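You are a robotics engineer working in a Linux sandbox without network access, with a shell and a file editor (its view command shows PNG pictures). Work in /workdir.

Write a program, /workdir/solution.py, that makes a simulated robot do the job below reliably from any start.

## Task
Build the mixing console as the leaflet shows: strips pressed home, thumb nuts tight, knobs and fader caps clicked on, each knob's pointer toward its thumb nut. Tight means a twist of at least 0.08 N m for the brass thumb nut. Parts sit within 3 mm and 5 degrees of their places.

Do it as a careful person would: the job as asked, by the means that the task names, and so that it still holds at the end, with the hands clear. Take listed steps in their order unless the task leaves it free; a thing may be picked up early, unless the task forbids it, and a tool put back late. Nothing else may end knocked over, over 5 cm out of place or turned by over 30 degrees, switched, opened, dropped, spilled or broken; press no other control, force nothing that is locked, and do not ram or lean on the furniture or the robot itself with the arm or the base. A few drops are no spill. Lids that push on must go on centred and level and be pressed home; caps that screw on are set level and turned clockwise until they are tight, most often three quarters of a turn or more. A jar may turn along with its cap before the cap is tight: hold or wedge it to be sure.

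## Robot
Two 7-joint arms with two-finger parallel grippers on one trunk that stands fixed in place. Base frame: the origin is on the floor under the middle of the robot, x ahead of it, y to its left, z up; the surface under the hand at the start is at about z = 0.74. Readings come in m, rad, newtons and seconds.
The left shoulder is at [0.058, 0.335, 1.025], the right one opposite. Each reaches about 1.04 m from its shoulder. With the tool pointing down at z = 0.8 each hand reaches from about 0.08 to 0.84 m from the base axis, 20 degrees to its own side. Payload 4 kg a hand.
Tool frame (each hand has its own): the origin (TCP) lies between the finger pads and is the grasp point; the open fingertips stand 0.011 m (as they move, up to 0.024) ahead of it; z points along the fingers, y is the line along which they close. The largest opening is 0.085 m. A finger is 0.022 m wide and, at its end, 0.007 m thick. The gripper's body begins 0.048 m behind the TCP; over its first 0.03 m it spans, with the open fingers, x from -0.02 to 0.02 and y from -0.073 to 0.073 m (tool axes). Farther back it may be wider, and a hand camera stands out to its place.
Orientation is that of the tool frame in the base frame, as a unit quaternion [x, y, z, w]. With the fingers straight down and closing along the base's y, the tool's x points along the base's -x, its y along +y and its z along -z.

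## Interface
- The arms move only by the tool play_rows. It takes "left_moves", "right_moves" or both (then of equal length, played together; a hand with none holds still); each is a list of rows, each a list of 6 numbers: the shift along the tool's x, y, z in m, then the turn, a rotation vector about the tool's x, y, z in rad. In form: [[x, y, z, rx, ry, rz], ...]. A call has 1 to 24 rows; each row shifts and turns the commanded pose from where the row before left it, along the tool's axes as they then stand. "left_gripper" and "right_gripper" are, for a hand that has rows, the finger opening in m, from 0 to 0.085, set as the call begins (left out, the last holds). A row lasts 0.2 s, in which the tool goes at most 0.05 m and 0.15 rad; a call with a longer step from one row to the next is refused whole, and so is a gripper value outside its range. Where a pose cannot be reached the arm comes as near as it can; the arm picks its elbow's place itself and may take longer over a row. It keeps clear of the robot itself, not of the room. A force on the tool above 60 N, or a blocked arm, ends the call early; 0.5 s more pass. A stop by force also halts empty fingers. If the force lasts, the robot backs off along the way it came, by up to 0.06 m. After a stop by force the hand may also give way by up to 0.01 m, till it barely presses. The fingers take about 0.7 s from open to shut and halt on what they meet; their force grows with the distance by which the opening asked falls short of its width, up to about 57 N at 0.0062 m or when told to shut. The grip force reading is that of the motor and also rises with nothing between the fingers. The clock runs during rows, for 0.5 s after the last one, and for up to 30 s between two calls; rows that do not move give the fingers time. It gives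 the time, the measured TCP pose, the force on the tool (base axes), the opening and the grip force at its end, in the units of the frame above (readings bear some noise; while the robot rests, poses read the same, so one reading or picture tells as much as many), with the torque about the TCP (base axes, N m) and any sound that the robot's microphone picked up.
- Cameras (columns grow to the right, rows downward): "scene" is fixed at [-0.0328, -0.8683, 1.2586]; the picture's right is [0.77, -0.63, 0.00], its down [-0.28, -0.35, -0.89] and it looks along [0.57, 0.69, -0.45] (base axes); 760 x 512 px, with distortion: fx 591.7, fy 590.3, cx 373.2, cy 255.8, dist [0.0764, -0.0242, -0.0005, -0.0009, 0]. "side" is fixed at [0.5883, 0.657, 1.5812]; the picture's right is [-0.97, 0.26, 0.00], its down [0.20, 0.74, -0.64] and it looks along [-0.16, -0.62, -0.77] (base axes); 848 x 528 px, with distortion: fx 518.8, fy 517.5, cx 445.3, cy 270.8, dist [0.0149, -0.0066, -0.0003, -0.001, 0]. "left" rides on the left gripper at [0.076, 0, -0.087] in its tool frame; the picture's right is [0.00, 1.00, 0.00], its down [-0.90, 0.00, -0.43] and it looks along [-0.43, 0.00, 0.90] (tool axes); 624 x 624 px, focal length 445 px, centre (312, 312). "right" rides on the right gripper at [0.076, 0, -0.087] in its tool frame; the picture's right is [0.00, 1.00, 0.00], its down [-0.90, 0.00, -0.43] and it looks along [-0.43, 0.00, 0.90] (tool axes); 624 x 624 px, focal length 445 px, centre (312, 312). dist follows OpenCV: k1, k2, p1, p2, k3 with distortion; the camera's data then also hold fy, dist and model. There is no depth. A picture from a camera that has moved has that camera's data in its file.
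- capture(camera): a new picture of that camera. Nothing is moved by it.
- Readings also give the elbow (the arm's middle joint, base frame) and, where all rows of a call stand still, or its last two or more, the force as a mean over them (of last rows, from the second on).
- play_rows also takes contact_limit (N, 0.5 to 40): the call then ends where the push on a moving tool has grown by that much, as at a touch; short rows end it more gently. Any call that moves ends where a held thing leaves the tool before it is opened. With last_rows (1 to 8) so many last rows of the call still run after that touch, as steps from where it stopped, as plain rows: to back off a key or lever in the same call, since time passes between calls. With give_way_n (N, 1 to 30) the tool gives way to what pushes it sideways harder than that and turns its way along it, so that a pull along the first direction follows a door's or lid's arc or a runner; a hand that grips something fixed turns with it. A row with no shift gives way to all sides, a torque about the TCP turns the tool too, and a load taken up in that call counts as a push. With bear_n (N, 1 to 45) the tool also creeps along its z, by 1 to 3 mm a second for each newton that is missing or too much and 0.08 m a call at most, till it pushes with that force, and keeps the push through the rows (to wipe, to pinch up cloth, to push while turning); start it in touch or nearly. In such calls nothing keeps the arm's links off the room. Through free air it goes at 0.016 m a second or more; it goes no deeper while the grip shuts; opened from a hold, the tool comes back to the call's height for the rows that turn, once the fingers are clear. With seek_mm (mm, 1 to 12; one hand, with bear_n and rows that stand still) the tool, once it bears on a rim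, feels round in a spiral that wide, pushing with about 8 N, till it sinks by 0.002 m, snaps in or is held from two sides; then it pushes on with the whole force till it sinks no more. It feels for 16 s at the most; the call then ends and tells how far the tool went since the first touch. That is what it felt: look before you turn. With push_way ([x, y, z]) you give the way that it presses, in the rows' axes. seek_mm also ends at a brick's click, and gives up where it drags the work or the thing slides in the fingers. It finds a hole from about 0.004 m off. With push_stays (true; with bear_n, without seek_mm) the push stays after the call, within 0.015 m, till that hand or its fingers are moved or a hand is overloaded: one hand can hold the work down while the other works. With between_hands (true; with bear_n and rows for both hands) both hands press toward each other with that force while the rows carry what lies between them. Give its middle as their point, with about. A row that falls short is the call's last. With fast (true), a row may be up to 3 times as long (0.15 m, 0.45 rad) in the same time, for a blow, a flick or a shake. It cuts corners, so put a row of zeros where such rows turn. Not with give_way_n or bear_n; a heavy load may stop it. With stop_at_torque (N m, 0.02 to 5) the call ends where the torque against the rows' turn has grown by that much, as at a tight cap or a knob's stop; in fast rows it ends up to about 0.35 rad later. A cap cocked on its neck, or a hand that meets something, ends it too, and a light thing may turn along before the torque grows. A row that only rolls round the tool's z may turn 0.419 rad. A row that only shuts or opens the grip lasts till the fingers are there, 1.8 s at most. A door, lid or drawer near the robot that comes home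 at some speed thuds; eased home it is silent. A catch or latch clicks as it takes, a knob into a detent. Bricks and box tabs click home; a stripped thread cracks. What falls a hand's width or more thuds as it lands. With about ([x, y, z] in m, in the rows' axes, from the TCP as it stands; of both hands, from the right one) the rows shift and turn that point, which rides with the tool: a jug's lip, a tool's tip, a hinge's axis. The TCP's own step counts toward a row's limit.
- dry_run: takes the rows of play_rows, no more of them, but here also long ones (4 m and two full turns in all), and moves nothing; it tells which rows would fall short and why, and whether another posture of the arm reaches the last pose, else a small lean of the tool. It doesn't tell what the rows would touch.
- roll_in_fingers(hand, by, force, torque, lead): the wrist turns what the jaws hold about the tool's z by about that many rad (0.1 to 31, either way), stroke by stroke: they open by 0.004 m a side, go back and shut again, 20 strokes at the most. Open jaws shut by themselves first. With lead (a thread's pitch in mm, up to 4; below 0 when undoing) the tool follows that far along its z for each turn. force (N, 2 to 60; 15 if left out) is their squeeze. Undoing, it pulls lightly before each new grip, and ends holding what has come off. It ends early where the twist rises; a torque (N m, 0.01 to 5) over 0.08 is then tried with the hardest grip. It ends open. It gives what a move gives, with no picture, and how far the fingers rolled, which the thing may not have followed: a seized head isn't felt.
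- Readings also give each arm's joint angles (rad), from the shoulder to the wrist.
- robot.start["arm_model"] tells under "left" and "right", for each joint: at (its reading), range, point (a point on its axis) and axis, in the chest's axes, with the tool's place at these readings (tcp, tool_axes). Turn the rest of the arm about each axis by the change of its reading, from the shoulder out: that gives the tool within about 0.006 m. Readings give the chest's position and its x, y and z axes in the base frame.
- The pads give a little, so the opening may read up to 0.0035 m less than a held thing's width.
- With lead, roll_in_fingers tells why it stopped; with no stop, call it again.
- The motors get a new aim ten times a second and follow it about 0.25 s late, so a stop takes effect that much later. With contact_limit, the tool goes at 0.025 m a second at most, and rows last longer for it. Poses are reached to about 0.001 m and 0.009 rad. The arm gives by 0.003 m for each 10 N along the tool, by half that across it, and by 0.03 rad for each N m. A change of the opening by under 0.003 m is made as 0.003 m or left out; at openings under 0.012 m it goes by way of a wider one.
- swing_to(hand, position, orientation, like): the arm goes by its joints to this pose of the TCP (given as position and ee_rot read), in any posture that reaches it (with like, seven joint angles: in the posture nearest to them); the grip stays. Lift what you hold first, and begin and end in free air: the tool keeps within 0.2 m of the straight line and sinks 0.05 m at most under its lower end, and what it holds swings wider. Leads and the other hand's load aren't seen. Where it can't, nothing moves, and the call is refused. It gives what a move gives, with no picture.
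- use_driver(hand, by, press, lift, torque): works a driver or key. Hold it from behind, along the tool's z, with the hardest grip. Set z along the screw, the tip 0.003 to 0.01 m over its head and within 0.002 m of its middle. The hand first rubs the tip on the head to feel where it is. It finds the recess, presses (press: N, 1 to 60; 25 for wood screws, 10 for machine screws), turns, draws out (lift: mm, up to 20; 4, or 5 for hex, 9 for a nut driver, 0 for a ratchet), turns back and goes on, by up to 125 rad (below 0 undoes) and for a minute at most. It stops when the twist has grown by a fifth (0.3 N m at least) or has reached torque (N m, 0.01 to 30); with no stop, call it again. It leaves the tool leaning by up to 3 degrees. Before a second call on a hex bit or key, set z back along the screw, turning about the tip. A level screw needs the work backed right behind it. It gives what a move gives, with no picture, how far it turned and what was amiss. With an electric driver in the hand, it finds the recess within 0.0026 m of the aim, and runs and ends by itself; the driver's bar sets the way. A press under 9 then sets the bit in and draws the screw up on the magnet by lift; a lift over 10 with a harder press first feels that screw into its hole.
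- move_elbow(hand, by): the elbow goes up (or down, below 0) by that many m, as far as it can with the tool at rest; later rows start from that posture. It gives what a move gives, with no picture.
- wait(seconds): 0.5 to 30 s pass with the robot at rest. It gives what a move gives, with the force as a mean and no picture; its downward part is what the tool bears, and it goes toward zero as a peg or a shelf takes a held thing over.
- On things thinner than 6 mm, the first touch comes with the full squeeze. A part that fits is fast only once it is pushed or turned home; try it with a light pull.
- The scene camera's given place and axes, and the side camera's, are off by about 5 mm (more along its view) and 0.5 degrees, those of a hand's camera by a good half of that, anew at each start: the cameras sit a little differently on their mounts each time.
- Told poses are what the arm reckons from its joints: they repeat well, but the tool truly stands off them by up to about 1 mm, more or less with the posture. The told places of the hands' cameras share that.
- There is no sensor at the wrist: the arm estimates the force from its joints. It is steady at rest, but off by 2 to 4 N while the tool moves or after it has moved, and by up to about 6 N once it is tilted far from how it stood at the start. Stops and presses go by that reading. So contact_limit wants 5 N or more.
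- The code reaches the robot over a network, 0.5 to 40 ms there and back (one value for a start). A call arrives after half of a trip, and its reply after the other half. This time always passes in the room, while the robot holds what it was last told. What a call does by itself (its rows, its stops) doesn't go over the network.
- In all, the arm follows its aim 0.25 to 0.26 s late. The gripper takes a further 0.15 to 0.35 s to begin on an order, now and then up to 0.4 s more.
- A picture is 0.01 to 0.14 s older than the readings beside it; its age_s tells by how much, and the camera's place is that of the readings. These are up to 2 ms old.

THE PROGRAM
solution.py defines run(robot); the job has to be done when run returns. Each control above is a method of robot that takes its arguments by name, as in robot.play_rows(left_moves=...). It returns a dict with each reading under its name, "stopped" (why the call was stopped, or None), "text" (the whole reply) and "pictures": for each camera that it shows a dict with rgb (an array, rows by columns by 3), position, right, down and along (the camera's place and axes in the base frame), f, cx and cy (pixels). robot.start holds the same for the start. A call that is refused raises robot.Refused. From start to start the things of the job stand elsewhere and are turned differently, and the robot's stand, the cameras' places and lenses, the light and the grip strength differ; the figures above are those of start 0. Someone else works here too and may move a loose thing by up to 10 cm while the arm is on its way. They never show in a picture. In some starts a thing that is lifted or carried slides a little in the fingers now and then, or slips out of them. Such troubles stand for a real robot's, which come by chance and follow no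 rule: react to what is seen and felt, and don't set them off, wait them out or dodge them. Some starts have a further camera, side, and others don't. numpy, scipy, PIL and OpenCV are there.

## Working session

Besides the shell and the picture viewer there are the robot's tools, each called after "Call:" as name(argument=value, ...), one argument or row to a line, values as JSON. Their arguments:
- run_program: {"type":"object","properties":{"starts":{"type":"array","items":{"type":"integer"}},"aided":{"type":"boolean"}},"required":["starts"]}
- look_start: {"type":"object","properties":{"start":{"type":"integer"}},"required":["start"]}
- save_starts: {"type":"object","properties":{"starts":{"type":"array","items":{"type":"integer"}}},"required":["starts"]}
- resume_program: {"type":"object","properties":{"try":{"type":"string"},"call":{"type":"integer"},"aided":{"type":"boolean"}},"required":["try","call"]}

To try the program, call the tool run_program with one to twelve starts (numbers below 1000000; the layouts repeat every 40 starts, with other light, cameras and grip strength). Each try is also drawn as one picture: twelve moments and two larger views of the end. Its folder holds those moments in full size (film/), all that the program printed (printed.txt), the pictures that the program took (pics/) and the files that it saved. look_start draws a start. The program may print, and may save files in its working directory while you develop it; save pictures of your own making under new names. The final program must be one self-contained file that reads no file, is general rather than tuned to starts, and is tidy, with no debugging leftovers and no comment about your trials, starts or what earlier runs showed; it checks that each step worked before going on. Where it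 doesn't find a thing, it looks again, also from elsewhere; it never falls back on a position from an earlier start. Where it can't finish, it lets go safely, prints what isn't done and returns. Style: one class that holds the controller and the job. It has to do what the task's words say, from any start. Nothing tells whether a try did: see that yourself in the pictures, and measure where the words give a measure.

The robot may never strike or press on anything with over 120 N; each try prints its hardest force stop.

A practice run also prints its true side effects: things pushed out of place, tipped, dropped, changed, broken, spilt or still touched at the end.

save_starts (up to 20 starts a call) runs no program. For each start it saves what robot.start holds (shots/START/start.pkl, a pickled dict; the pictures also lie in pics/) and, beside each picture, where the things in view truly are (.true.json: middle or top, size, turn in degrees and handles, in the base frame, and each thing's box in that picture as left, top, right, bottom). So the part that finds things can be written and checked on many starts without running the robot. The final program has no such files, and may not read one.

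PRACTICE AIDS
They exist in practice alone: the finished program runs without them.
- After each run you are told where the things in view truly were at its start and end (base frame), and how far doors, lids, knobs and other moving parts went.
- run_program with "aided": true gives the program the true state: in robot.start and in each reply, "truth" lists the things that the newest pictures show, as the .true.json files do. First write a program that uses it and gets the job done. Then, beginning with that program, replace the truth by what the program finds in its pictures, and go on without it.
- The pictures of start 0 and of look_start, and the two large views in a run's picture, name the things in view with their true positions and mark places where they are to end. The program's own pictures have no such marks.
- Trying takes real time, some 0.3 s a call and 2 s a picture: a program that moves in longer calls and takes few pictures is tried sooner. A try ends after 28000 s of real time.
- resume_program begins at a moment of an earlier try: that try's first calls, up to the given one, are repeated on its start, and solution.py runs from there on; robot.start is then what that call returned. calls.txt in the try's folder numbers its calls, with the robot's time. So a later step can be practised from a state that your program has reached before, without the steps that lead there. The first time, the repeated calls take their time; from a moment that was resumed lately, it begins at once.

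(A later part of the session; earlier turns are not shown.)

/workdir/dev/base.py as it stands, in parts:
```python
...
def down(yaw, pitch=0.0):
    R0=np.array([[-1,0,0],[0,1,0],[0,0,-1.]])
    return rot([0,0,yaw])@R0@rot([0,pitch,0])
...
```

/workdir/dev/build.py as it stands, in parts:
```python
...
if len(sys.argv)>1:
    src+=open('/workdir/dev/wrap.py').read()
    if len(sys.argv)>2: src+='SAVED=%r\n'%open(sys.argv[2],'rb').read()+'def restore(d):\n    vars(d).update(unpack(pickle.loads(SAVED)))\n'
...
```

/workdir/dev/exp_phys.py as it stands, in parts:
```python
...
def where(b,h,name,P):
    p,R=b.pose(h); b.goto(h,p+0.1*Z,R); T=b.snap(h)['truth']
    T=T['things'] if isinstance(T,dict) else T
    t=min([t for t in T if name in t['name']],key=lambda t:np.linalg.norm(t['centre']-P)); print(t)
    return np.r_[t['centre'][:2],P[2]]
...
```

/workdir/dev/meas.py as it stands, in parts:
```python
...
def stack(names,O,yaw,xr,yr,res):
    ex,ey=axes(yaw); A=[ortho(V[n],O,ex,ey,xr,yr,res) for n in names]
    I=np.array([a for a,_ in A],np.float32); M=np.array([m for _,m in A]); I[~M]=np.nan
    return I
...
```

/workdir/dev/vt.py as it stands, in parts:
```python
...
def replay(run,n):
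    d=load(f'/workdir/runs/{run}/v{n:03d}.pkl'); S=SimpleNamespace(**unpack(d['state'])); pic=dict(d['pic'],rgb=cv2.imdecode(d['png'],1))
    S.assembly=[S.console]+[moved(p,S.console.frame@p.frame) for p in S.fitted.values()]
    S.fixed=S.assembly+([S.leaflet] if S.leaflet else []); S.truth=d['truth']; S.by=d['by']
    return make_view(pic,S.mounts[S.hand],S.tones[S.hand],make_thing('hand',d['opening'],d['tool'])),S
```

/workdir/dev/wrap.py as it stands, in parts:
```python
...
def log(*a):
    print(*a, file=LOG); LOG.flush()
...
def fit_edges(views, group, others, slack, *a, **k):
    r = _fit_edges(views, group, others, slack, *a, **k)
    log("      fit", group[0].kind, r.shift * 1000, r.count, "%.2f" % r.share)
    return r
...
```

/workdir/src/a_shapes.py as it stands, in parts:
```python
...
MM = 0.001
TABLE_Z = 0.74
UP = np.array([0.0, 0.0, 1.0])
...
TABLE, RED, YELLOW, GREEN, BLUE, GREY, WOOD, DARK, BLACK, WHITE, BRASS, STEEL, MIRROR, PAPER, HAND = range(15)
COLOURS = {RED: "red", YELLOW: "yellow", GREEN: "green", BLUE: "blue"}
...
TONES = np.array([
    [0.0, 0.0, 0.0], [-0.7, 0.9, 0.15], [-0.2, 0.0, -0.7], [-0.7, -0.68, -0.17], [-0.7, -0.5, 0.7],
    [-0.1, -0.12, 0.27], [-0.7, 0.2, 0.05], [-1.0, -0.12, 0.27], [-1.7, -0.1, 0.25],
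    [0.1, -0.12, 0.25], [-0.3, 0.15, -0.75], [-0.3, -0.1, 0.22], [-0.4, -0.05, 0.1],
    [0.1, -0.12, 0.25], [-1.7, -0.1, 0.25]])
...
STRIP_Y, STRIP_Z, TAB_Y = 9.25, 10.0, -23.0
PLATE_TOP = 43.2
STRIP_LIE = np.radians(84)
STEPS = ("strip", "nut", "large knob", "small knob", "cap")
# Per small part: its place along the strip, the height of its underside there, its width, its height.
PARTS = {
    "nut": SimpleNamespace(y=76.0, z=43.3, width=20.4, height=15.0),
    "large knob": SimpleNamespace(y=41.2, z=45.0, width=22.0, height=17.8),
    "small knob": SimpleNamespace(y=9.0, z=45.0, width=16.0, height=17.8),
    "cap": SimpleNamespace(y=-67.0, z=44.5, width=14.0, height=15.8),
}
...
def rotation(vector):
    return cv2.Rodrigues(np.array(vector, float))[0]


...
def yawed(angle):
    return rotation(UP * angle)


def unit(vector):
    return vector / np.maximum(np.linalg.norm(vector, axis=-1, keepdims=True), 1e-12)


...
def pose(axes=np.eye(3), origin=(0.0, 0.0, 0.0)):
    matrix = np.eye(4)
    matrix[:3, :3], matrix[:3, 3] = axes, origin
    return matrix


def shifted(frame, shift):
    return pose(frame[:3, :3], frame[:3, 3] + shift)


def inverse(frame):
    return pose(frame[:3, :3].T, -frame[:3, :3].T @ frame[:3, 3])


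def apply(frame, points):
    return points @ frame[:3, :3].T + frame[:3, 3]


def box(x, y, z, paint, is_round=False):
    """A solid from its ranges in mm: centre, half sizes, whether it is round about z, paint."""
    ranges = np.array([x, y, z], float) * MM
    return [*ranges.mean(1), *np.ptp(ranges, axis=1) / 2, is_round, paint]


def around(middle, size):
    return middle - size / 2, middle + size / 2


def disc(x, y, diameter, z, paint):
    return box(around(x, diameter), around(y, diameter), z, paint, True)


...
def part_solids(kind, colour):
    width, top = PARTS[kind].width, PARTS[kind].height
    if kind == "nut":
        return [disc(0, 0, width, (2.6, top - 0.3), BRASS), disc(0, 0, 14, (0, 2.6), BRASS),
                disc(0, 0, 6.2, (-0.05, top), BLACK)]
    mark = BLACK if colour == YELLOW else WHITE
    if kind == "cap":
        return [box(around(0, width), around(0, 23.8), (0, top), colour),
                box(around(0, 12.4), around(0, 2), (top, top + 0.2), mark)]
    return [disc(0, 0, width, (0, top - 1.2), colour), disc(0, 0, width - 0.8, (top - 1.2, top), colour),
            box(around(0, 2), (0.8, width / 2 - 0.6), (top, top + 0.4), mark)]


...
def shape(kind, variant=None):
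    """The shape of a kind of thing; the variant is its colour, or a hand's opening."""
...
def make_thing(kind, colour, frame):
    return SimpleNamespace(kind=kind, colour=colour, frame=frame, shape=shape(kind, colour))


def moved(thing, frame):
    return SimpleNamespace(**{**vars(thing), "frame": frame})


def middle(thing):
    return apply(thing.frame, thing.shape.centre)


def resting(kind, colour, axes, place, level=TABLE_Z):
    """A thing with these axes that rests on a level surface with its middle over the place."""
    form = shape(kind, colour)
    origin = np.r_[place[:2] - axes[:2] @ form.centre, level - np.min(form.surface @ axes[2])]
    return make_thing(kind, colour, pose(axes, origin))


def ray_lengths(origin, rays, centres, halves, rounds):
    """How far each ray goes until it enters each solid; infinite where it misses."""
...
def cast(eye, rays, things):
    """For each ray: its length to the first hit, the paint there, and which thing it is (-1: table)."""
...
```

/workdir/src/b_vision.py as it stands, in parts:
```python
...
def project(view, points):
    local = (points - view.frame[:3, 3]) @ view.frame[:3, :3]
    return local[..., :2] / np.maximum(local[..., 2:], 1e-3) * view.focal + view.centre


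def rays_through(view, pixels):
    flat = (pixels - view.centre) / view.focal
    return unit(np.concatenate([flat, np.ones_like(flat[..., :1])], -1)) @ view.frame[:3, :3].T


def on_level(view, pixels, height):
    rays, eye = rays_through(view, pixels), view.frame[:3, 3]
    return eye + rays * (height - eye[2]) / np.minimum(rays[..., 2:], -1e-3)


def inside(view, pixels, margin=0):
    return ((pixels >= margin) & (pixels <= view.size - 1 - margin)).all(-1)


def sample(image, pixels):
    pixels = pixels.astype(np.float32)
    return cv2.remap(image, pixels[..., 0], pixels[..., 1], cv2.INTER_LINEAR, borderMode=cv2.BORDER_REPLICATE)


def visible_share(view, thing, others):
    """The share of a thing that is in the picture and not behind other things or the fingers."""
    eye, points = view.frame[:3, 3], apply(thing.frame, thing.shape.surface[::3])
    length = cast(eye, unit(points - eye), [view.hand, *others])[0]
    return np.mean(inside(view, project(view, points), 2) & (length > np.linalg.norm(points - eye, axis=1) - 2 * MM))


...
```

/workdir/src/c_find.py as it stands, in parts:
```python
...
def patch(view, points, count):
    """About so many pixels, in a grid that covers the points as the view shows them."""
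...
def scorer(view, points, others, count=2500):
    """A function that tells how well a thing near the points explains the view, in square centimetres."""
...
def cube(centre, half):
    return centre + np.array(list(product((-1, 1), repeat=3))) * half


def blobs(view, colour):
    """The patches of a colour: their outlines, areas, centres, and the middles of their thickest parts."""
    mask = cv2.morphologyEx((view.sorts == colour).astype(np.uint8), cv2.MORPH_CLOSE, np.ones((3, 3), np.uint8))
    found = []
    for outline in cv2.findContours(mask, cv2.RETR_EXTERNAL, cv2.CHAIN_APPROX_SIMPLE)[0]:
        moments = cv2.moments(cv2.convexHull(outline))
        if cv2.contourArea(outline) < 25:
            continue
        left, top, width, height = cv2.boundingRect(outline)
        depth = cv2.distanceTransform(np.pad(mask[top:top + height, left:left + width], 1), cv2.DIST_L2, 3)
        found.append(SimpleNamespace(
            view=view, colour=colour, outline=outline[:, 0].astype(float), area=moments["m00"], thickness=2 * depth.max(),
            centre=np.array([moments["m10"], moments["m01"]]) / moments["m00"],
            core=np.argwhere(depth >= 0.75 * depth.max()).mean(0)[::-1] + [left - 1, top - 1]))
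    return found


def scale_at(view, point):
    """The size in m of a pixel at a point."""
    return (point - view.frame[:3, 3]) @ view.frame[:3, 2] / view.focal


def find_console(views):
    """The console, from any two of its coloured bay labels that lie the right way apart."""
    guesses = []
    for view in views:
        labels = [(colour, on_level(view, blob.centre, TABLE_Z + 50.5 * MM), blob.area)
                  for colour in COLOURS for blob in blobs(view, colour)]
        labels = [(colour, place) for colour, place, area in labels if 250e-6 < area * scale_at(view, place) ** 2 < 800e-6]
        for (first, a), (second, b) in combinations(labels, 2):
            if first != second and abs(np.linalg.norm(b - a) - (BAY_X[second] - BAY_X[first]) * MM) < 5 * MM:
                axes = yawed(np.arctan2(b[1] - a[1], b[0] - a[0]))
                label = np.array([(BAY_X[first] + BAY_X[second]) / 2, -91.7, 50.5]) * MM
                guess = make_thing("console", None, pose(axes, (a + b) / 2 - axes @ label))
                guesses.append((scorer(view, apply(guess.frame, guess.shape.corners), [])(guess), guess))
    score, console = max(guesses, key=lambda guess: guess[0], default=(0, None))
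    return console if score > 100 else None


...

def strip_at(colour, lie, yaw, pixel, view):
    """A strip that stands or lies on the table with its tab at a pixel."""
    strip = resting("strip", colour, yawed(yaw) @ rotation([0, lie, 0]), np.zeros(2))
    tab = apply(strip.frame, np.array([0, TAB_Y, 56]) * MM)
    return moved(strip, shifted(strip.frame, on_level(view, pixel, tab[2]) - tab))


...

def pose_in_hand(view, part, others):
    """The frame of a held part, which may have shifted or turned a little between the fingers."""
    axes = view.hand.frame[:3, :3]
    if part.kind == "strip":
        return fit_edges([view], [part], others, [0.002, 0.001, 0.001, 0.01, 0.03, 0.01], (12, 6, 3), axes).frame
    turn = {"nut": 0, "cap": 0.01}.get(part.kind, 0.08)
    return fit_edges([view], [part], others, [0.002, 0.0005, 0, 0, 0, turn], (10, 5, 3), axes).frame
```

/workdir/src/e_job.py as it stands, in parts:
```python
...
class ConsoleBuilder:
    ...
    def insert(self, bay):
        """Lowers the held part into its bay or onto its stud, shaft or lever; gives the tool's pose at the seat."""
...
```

```bash
cd /workdir; cp -r src dev/src_v1; python3 - <<'E'
def sub(f,a,b):
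    s=open(f).read(); assert s.count(a)==1,(f,a,s.count(a)); open(f,'w').write(s.replace(a,b))
f='src/a_shapes.py'
sub(f,'''                box(around(0, 12.4), around(0, 2), (top, top + 0.2), mark)]''','''                box(around(0, 12.4), around(0, 2), (top, top + 0.2), mark),
                box(around(0, 3.6), around(0, 8.6), (-0.05, 0), BLACK)]''')
sub(f,'''            box(around(0, 2), (0.8, width / 2 - 0.6), (top, top + 0.4), mark)]''','''            box(around(0, 2), (0.8, width / 2 - 0.6), (top, top + 0.4), mark), disc(0, 0, 6.2, (-0.05, 0), BLACK)]''')
sub(f,'''PLATE_TOP = 43.2
''','''PLATE_TOP = 43.2
DECK_Z = TABLE_Z + (STRIP_Z + PLATE_TOP) * MM
''')
sub(f,'''def resting(kind''','''def turned(thing, turn, pivot, shift=0):
    """A thing after a turn (a rotation vector) about a point, and a shift."""
    return moved(thing, pose(rotation(turn), pivot - rotation(turn) @ pivot + shift) @ thing.frame)


def handle(thing):
    """The point that the fingers go for: a strip's tab, or a small part's middle."""
    return apply(thing.frame, np.array([0, TAB_Y, 54]) * MM) if thing.kind == "strip" else middle(thing)


def undersides(kind):
    """The directions in a part's frame that may point down when it rests, the upright one first."""
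    if kind == "strip":
        return [rotation([0, lie, 0]) @ -UP for lie in (0, STRIP_LIE, -STRIP_LIE)]
    return [-UP, *np.eye(3)[0 if kind == "cap" else 1:]]


def lying_on(underside):
    """The least turn that makes a direction point down."""
    return rotation(unit(np.cross(UP, underside) + [1e-9, 0, 0]) * np.arccos(np.clip(-underside[2], -1, 1)))


def is_upright(thing):
    return thing.frame[2, 2] > 0.98


def clearance(thing):
    """How high a thing's lowest point is over the table."""
    return apply(thing.frame, thing.shape.surface)[:, 2].min() - TABLE_Z


def resting(kind''')
s=open('src/c_find.py').read()
a=s.index('def blobs(view'); b=s.index('def scale_at'); c=s.index('def strip_at')
head=s[:a]; mid=s[b:c]
mid=mid.replace("for blob in blobs(view, colour)]","for blob in blobs(view.sorts == colour)]")
new='''def blobs(mask):
    """The patches in a mask: their outlines, areas, centres, and the middles of their thickest parts."""
    mask = cv2.morphologyEx(mask.astype(np.uint8), cv2.MORPH_CLOSE, np.ones((3, 3), np.uint8))
    found = []
    for outline in cv2.findContours(mask, cv2.RETR_EXTERNAL, cv2.CHAIN_APPROX_SIMPLE)[0]:
        if cv2.contourArea(outline) < 25:
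            continue
        moments = cv2.moments(cv2.convexHull(outline))
        left, top, width, height = cv2.boundingRect(outline)
        depth = cv2.distanceTransform(np.pad(mask[top:top + height, left:left + width], 1), cv2.DIST_L2, 3)
        found.append(SimpleNamespace(
            outline=outline[:, 0].astype(float), area=moments["m00"], thickness=2 * depth.max(),
            centre=np.array([moments["m10"], moments["m01"]]) / moments["m00"],
            core=np.argwhere(depth >= 0.75 * depth.max()).mean(0)[::-1] + [left - 1, top - 1]))
    return found


'''
tail='''def stray_masks(view, others):
    """For each colour: the pixels that show it although none of the known things accounts for that."""
    grid = np.stack(np.meshgrid(*(np.arange(1.0, size, 3) for size in view.size)), -1)
    paints = cast(view.frame[:3, 3], rays_through(view, grid.reshape(-1, 2)), [view.hand, *others])[1]
    paints = np.kron(paints.reshape(grid.shape[:2]), np.ones((3, 3), int))[:view.size[1], :view.size[0]]
    bridge = int(np.clip(9 * MM / scale_at(view, on_level(view, view.centre, DECK_Z)), 3, 31)) | 1
    masks = {}
    for colour in COLOURS:
        known = np.isin(paints, (colour, PAPER, BRASS if colour == YELLOW else colour))
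        known |= (paints == WOOD) & (view.tones[..., 1] < 0.7) & (colour == RED)
        stray = (view.sorts == colour) & (cv2.dilate(known.astype(np.uint8), np.ones((7, 7), np.uint8)) == 0)
        stray = cv2.morphologyEx(stray.astype(np.uint8), cv2.MORPH_OPEN, np.ones((2, 2), np.uint8))
        stray = cv2.morphologyEx(stray, cv2.MORPH_CLOSE, cv2.getStructuringElement(cv2.MORPH_ELLIPSE, (bridge, bridge)))
        masks[colour] = (stray > 0) & (view.sorts == colour)
    return masks


def level_under(view, pixel, height, console):
    """The level on which a thing lies that shows at a pixel with a point this high: the table or the console."""
    local = apply(inverse(console.frame), on_level(view, pixel, DECK_Z + height))
    return DECK_Z if (np.abs(local - console.shape.centre) < console.shape.half)[:2].all() else TABLE_Z


def triangulate(views, colour, place, others):
    """The point near a place at which all views show the most of a stray colour; None if there is none."""
    span = np.arange(-0.05, 0.051, 2.5 * MM)
    grid = np.stack(np.meshgrid(place[0] + span, place[1] + span, TABLE_Z + 0.065 + 1.2 * span), -1).reshape(len(span), -1, 3)
    votes = 1.0
    for view in views:
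        density = cv2.GaussianBlur(stray_masks(view, others)[colour].astype(np.float32), (0, 0), 5 * MM / scale_at(view, place))
        votes = votes * (0.1 + sample(density, project(view, grid)))
    best = grid.reshape(-1, 3)[votes.argmax()]
    crest = (votes > 0.85 * votes.max()) & (np.linalg.norm(grid - best, axis=-1) < 0.02)
    return grid[crest].mean(0) if votes.max() ** (1 / len(views)) > 0.35 else None


def climb(thing, score, steps):
    """Moves a thing for as long as its score rises, by three shifts and three turns of these sizes at most."""
    best = score(thing)
    moves = np.kron(np.diag(steps)[np.flatnonzero(steps)], [[1], [-1]])
    for share in (1, 0.5, 0.25):
        for _ in range(4):
            before = best
            for move in moves * share:
                other = turned(thing, move[3:], handle(thing), move[:3])
                value = score(other)
                if value > best:
                    best, thing = value, other
            if best == before:
                break
    return thing


def end_for_end(strip):
    return turned(strip, np.pi * strip.frame[:3, 2], handle(strip))


def strip_scorer(views, place, others):
    scores = [scorer(view, cube(place, [0.125, 0.125, 0.05]), others, 3500) for view in views]
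    return lambda strip: sum(score(strip) for score in scores)


def strip_at(colour, axes, pixel, view, level):
    """A strip that rests on a level with its tab at a pixel."""
    strip = resting("strip", colour, axes, np.zeros(2), level)
    return moved(strip, shifted(strip.frame, on_level(view, pixel, handle(strip)[2]) - handle(strip)))


def best_strip(guesses, views, others, steps):
    """The best that some guesses of a strip's pose lead to, either way round, with its score."""
    found = []
    for strip in guesses:
        near = [view for view in views if inside(view, project(view, handle(strip)), -40)]
        score = strip_scorer(near, handle(strip), others)
        strip = climb(strip, score, steps)
        strip = max(strip, climb(end_for_end(strip), score, steps), key=score)
        found.append((score(strip), strip))
    return max(found, key=lambda guess: guess[0], default=(0, None))


def find_strip(views, colour, others):
    """A loose strip, from the patches of its colour that may be its tab; the others begin with the console."""
    guesses = []
    for view in views:
        for blob in blobs(stray_masks(view, others)[colour]):
            level = level_under(view, blob.core, 35 * MM, others[0])
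            place = on_level(view, blob.core, level + 35 * MM)
            near = view.sorts[tuple(np.round(patch(view, cube(place, 0.025), 400)[0]).astype(int).T[::-1])]
            if not 4 * MM < blob.thickness * scale_at(view, place) < 30 * MM or np.isin(near, (GREY, DARK)).mean() < 0.1:
                continue
            score = strip_scorer([view], place, others)
            for underside in undersides("strip"):
                strips = [strip_at(colour, yawed(yaw) @ lying_on(underside), blob.core, view, level)
                          for yaw in np.radians(range(0, 360, 12))]
                guesses.append(max(((score(strip), strip) for strip in strips), key=lambda guess: guess[0]))
    guesses = [strip for _, strip in sorted(guesses, key=lambda guess: -guess[0])[:4]]
    score, strip = best_strip(guesses, views, others, [4 * MM, 4 * MM, 0, 0, 0, 0.05])
    if score < 25:
        return None
    strip.sure = clearance(strip) < MM
    return strip


def inspect_strip(views, colour, place, others):
    """A strip in any pose with its tab near a place, from close views of it; None if there is none."""
    tab = triangulate(views, colour, place, others)
    if tab is None:
        return None
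    guesses, score = [], strip_scorer(views, tab, others)
    for yaw, pitch, lie in product(range(0, 360, 15), (-15, 0, 15), range(-84, 85, 28)):
        strip = make_thing("strip", colour, pose(Rotation.from_euler("ZXY", [yaw, pitch, lie], True).as_matrix()))
        guesses.append(moved(strip, shifted(strip.frame, tab - handle(strip))))
    value, strip = best_strip(sorted(guesses, key=score)[-4:], views, others, [3 * MM] * 3 + [0.08] * 3)
    fit = fit_edges(views, [strip], others, [0.004] * 3 + [0.06] * 3, (12, 8, 5, 3))
    return moved(strip, fit.frame) if value > 25 and fit.share > 0.4 else None


def examine_strip(view, strip, others):
    """A strip near its pose in the map, measured in a close view; None if it does not lie so."""
    fit = fit_edges([view], [strip], others, [0.006, 0.006, 0.001, 0.005, 0.005, 0.08], (16, 9, 5, 3))
    seen, score = moved(strip, fit.frame), strip_scorer([view], handle(strip), others)
    return seen if fit.share > 0.45 and fit.count > 60 and score(seen) > max(score(end_for_end(seen)), 0) else None


def faces(part, eye, rays):
    """For rays toward a small part: whether each hits it, the paint there, and the surface's normal."""
    solids, axes = part.shape.solids, part.frame[:3, :3]
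    origin, local = (eye - part.frame[:3, 3]) @ axes, rays @ axes
    lengths = ray_lengths(origin, local, solids[:, :3], solids[:, 3:6], solids[:, 6] > 0)
    first, length = solids[lengths.argmin(1)], lengths.min(1)
    hit = np.isfinite(length)
    offset = origin + local * np.where(hit, length, 0)[:, None] - first[:, :3]
    normal = np.sign(offset) * (np.abs(offset) > first[:, 3:6] - 1e-6)
    flank = (first[:, 6] > 0) & (normal[:, 2] == 0)
    normal[flank, :2] = offset[flank, :2] / first[flank, 3:4]
    return hit, first[:, 7], normal * hit[:, None]


def view_meter(view, centre, colour, others):
    """A function that tells how badly a small part at about this centre matches one view, from 0 up.

    The part's shading, its marks and each kind of ground are filled with the tones that suit them best.
    The share of the picture's variation that is then left counts, and so does a wrong hue.
    """
    pixels, step = patch(view, cube(centre, [0.016, 0.016, 0.012]), 1700)
    eye, rays = view.frame[:3, 3], rays_through(view, pixels.reshape(-1, 2))
    free_length, behind, _ = cast(eye, rays, [view.hand, *others])
    usable = free_length > np.linalg.norm(centre - eye) - 5 * MM
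    if usable.sum() < 300:
        return lambda part: 1.0
    tones = sample(view.tones, pixels).reshape(-1, 3)[usable] * [0.3, 1, 1]
    coloured = view.sorts[tuple(np.round(pixels.reshape(-1, 2)[usable]).astype(int).T[::-1])] == colour
    grounds = behind[:, None] == np.unique(behind[usable])

    def filled(regions):
        regions = regions.reshape(*pixels.shape[:2], -1).astype(np.float32)
        regions = cv2.GaussianBlur(regions, (0, 0), max(0.4, 1.1 / step)).reshape(len(rays), -1)[usable]
        return regions, np.linalg.solve(regions.T @ regions + 0.05 * np.eye(regions.shape[1]), regions.T @ tones)

    regions, fills = filled(grounds)
    variation = max(np.sum((regions @ fills - tones) ** 2), 1e-6)

    def mismatch(part):
        hit, paint, normal = faces(part, eye, rays)
        regions, fills = filled(np.c_[hit & (paint == WHITE), hit & (paint == BLACK), hit, normal, grounds & ~hit[:, None]])
        fills[:2] *= fills[:2, :1] * [[1], [-1]] > 0
        body = (regions[:, 2] > 0.9) & coloured
        if body.sum() < 0.15 * regions[:, 2].sum() + 5:
            return 1.0
        off_hue = np.abs(tones[body].mean(0) - TONES[part.colour or BRASS])[1] * (0.6 if colour == YELLOW else 0.1)
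        return float(np.sum((regions @ fills - tones) ** 2) / variation + off_hue)
    return mismatch


def mismatch_meter(views, centre, colour, others):
    meters = [view_meter(view, centre, colour, others) for view in views]
    return lambda part: sum(meter(part) for meter in meters) / len(meters)


def spun(part, angle):
    return moved(part, part.frame @ pose(yawed(angle)))


def aim_pointer(views, knob):
    """The knob, turned about its axis to where the views show its pointer."""
    form, turns, ridge = PARTS[knob.kind], np.radians(np.arange(0, 360, 3)), 0
    line = np.array([[side, form.width * share, form.height + 0.3] for side in (0, -2.2, 2.2)
                     for share in np.linspace(0.15, 0.38, 7)]) * MM
    points = np.array([apply(spun(knob, turn).frame, line) for turn in turns])
    contrast = unit(TONES[BLACK if knob.colour == YELLOW else WHITE] - TONES[knob.colour])
    for view in views:
        facing = max(0, unit(view.frame[:3, 3] - middle(knob)) @ knob.frame[:3, 2])
        marked = (sample(view.tones, project(view, points)) @ contrast).reshape(len(turns), 3, -1)
        ridge += facing * np.mean(marked[:, 0] - 0.5 * marked[:, 1:].mean(1) - 0.5 * marked[:, 1:].max(1), axis=1)
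    return spun(knob, turns[ridge.argmax()])


def part_guesses(views, colour, kinds, place, level, others, postures=None):
    """For each kind of small part and each of its postures: the pose at a place that suits the views best."""
    mismatch, guesses = mismatch_meter(views, place, colour, others), []
    adrift = len(views) > 1 and level > TABLE_Z
    for kind in kinds:
        for underside in undersides(kind)[:postures]:
            turns = kind == "cap" or underside[2] == 0
            parts = [resting(kind, None if kind == "nut" else colour, yawed(yaw) @ lying_on(underside), place, level)
                     for yaw in np.radians(range(0, 180, 15) if turns else [0])]
            steps = [MM, MM, MM * adrift, 0.12 * adrift, 0.12 * adrift, 0.12 * turns]
            part = min(parts, key=mismatch)
            for half_turn in range(2 if underside[2] == 0 else 1):
                part = climb(turned(part, np.pi * half_turn * UP, middle(part)), lambda other: -mismatch(other), steps)
                guess = aim_pointer(views, part) if "knob" in kind else part
                guess.doubt = mismatch(guess)
                guesses.append(guess)
    return sorted(guesses, key=lambda guess: guess.doubt)


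def part_blobs(view, others):
    """The stray patches of colour that may be whole small parts; the others begin with the console."""
    found, eye = [], view.frame[:3, 3]
    for colour, mask in stray_masks(view, others).items():
        for blob in blobs(mask):
            blob.colour, blob.level = colour, level_under(view, blob.centre, 9 * MM, others[0])
            blob.place = on_level(view, blob.centre, blob.level + 9 * MM)
            size = scale_at(view, blob.place)
            length, paint, owner = cast(eye, rays_through(view, blob.outline), [view.hand, *others])
            hidden = (length < np.linalg.norm(blob.place - eye) - 0.01) | (paint == BLACK) & (owner == 1)
            if (120e-6 < blob.area * size ** 2 < 1100e-6 and np.ptp(blob.outline, axis=0).max() * size < 45 * MM
                    and inside(view, blob.outline, 2).all() and hidden.mean() < 0.2 and on_table(blob.place)):
                found.append(blob)
    return found


def on_table(place):
    return 0.2 < place[0] < 1.15 and abs(place[1]) < 0.75


def identify(view, blob, kinds, others):
    """The small part that a view shows at a patch; it is sure if it plainly stands on the table."""
    part = part_guesses([view], blob.colour, kinds, blob.place, blob.level, others, 1)[0]
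    part.sure = part.doubt < 0.3 and blob.level == TABLE_Z
    part.doubt += range_doubt(view, blob.place)
    return part


def range_doubt(view, place):
    return 0.5 * np.linalg.norm(place - view.frame[:3, 3])


def inspect_part(views, colour, kinds, place, others):
    """A small part in any pose near a place, from close views of it; None if there is none."""
    centre = triangulate(views, colour, place, others)
    if centre is None:
        return None
    level = TABLE_Z if centre[2] < TABLE_Z + 0.02 else centre[2] - 9 * MM
    part = part_guesses(views, colour, kinds, centre, level, others)[0]
    if part.kind != "cap" and not is_upright(part):
        part = spun(part, np.arctan2(part.frame[2, 0], -part.frame[2, 1]))
    return part if part.doubt < 0.6 else None


def is_gone(view, part, things):
    """Whether a view shows that a loose part is no longer where the map has it."""
    others = [thing for thing in things if thing is not part]
    if not inside(view, project(view, middle(part))) or visible_share(view, part, others) < 0.75:
        return False
    if part.kind == "strip":
        return scorer(view, apply(part.frame, part.shape.corners), others)(part) < 0
    pixels = tuple(np.round(np.clip(project(view, apply(part.frame, part.shape.surface)), 0, view.size - 1)).astype(int).T[::-1])
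    glaring = part.kind == "nut" and np.ptp(view.tones[pixels][:, 0]) > 0.8
    return np.mean(view.sorts[pixels] == (part.colour or YELLOW)) < 0.08 and not glaring


def examine_part(view, part, kinds, others):
    """A small part near its pose in the map, measured in a close view; None if it does not lie so."""
    colour, place = part.colour or YELLOW, middle(part)
    if is_upright(part) and clearance(part) < MM:
        places = [blob.place for blob in part_blobs(view, others) if blob.colour == colour]
        places = [place] + [other for other in places if 2.5 * MM < np.linalg.norm(other - place) < 0.015]
        seen = min((part_guesses([view], colour, kinds, other, TABLE_Z, others)[0] for other in places), key=lambda p: p.doubt)
        if seen.kind != part.kind or not is_upright(seen) or seen.doubt > 0.45:
            return None
        turn = np.arctan2(*(seen.frame[:3, :2].T @ part.frame[:3, 0])[::-1])
        seen = spun(seen, {"nut": turn, "cap": np.pi * (abs(turn) > np.pi / 2)}.get(seen.kind, 0))
    else:
        mismatch = mismatch_meter([view], place, colour, others)
        seen = climb(part, lambda other: -mismatch(other), [MM, MM, 0, 0, 0, 0])
        if mismatch(seen) > 0.7:
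            return None
    fit = fit_edges([view], [seen], others, [0.002, 0.002, 0, 0, 0, 0.1 * (seen.kind != "nut")], (5, 3))
    return moved(part, fit.frame)


'''
old=s[s.index('def pose_in_hand'):]
open('src/c_find.py','w').write(head+new+mid+tail+old)
E
cat > dev/t12.py <<'E'
# multi-view inspection of dropped parts
import sys,re; sys.path.insert(0,'/workdir/dev')
from vt import *
ALL=list(PARTS)
for s in map(int,sys.argv[1:]):
    L=open(f'/workdir/runs/016_start{s}/log.txt').read()
    for blk in L.split('SPOT')[1:]:
        spot=np.array([float(x) for x in re.findall(r'-?\d+\.?\d*',blk.split('\n')[0])])/1000
        R=[replay(f'016_start{s}',int(n)) for n in re.findall(r'PIC v(\d+)',blk)]; V=[r[0] for r in R]; S=R[0][1]
        t=min(S.truth,key=lambda t:np.linalg.norm(t['centre']-spot))
        c=YELLOW if 'nut' in t['name'] else [k for k,n in COLOURS.items() if n in t['name']][0]
        kinds=[k for k in ALL if k!='nut' or c==YELLOW]
        t0=time.time(); ctr=triangulate(V,c,spot+[0.01,0.01,0],S.fixed)
        level = TABLE_Z if ctr[2] < TABLE_Z + 0.02 else ctr[2] - 9 * MM
        G=part_guesses(V,c,kinds,ctr,level,S.fixed)
        print(s,t['name'],t['yaw'],t['tilt'],'tri',((ctr-spot)*1000).round(1),'%.1fs'%(time.time()-t0),'mid',((middle(G[0])-spot)*1000).round(1))
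        print('     ',' | '.join('%s z%s %.3f'%(g.kind,g.frame[:3,2].round(1)+0,g.doubt) for g in G[:4]))
E
python3 dev/t12.py 1 2 3
```

```text
1 large blue knob 37.0 180 tri [-0.5  0.1  5.2] 2.0s mid [-0.2  0.1 -1.5]
      large knob z[ 0.  0. -1.] 0.116 | large knob z[0. 0. 1.] 0.135 | large knob z[0.9 0.4 0. ] 0.189 | large knob z[-1.  -0.3  0. ] 0.191
1 small red knob -59.0 65 tri [-1.9  0.8  0.1] 5.6s mid [0.1 1.  0.8]
      small knob z[0.9 0.3 0.4] 0.140 | small knob z[-0.9 -0.3 -0.4] 0.149 | large knob z[0.9 0.3 0.1] 0.223 | large knob z[-0.9 -0.3 -0.2] 0.227
1 large yellow knob -121.0 90 tri [ 2.2  2.2 -1.6] 6.5s mid [-0.1  0.4  0.1]
      large knob z[-0.9  0.5  0. ] 0.151 | large knob z[ 0.9 -0.5  0. ] 0.152 | large knob z[-0.1  0.1 -1. ] 0.227 | large knob z[ 0.1 -0.1  1. ] 0.229
1 brass thumb nut 141.0 90 tri [ 0.1  1.  -0. ] 2.5s mid [-0.6  1.   0.2]
      nut z[0.6 0.8 0. ] 0.173 | nut z[-0.6 -0.8  0. ] 0.224 | nut z[0. 0. 1.] 0.264 | nut z[ 0.  0. -1.] 0.273
2 small yellow knob 165.0 90 tri [25.2 11.3  1.8] 2.7s mid [24.7  9.8 -0.5]
      nut z[0. 0. 1.] 0.468 | nut z[ 0.  0. -1.] 0.484 | nut z[-0.3  0.9  0. ] 0.530 | nut z[-0.1 -1.   0. ] 0.534
2 small green knob 114.0 90 tri [-1.2 -1.2  1.2] 2.2s mid [-0.2 -0.2  0. ]
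      small knob z[0.9 0.4 0. ] 0.171 | small knob z[-0.9 -0.4  0. ] 0.175 | small knob z[0. 0. 1.] 0.283 | small knob z[ 0.  0. -1.] 0.284
2 large green knob -108.0 90 tri [-0.2 -0.6  2.7] 2.0s mid [-0.5 -0.9  1. ]
      large knob z[-0.9  0.3  0. ] 0.161 | large knob z[ 0.9 -0.3  0. ] 0.170 | large knob z[0. 0. 1.] 0.232 | large knob z[ 0.  0. -1.] 0.238
2 small red knob -61.0 90 tri [0.3 0.1 2. ] 2.2s mid [0.1 0.1 0. ]
      small knob z[-0.9 -0.5  0. ] 0.085 | small knob z[0.9 0.5 0. ] 0.096 | large knob z[0.9 0.4 0. ] 0.189 | large knob z[-0.9 -0.4  0. ] 0.191
2 large blue knob -172.0 180 tri [ 1.5 -0.1  6.3] 2.0s mid [ 1.5  0.7 -1.5]
      large knob z[ 0.  0. -1.] 0.369 | large knob z[0. 0. 1.] 0.382 | large knob z[1.  0.1 0. ] 0.427 | large knob z[-1.  -0.1  0. ] 0.428
3 small yellow knob -114.0 90 tri [-0.5  0.5  0.5] 2.7s mid [-0.8  0.5  0. ]
      small knob z[ 0.9 -0.4  0. ] 0.136 | small knob z[-0.9  0.4  0. ] 0.139 | large knob z[ 0.9 -0.3  0. ] 0.242 | large knob z[-0.9  0.3  0. ] 0.246
3 large yellow knob -132.0 180 tri [1.1 3.4 0.8] 2.9s mid [-0.2  0.4 -1.5]
      large knob z[ 0.  0. -1.] 0.129 | large knob z[0. 0. 1.] 0.189 | nut z[0. 0. 1.] 0.282 | large knob z[1. 0. 0.] 0.288
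3 small red knob -88.0 180 tri [ 0.1 -1.2  1.6] 2.1s mid [ 0.4 -0.4 -1.5]
      small knob z[ 0.  0. -1.] 0.077 | small knob z[0. 0. 1.] 0.128 | small knob z[-0.9 -0.4  0. ] 0.231 | small knob z[0.9 0.4 0. ] 0.232
3 large blue knob 111.0 90 tri [0.6 1.2 3.1] 2.1s mid [0.4 1.2 1. ]
      large knob z[-0.9 -0.4  0. ] 0.085 | large knob z[0.9 0.4 0. ] 0.091 | large knob z[ 0.  0. -1.] 0.149 | large knob z[0. 0. 1.] 0.151
```

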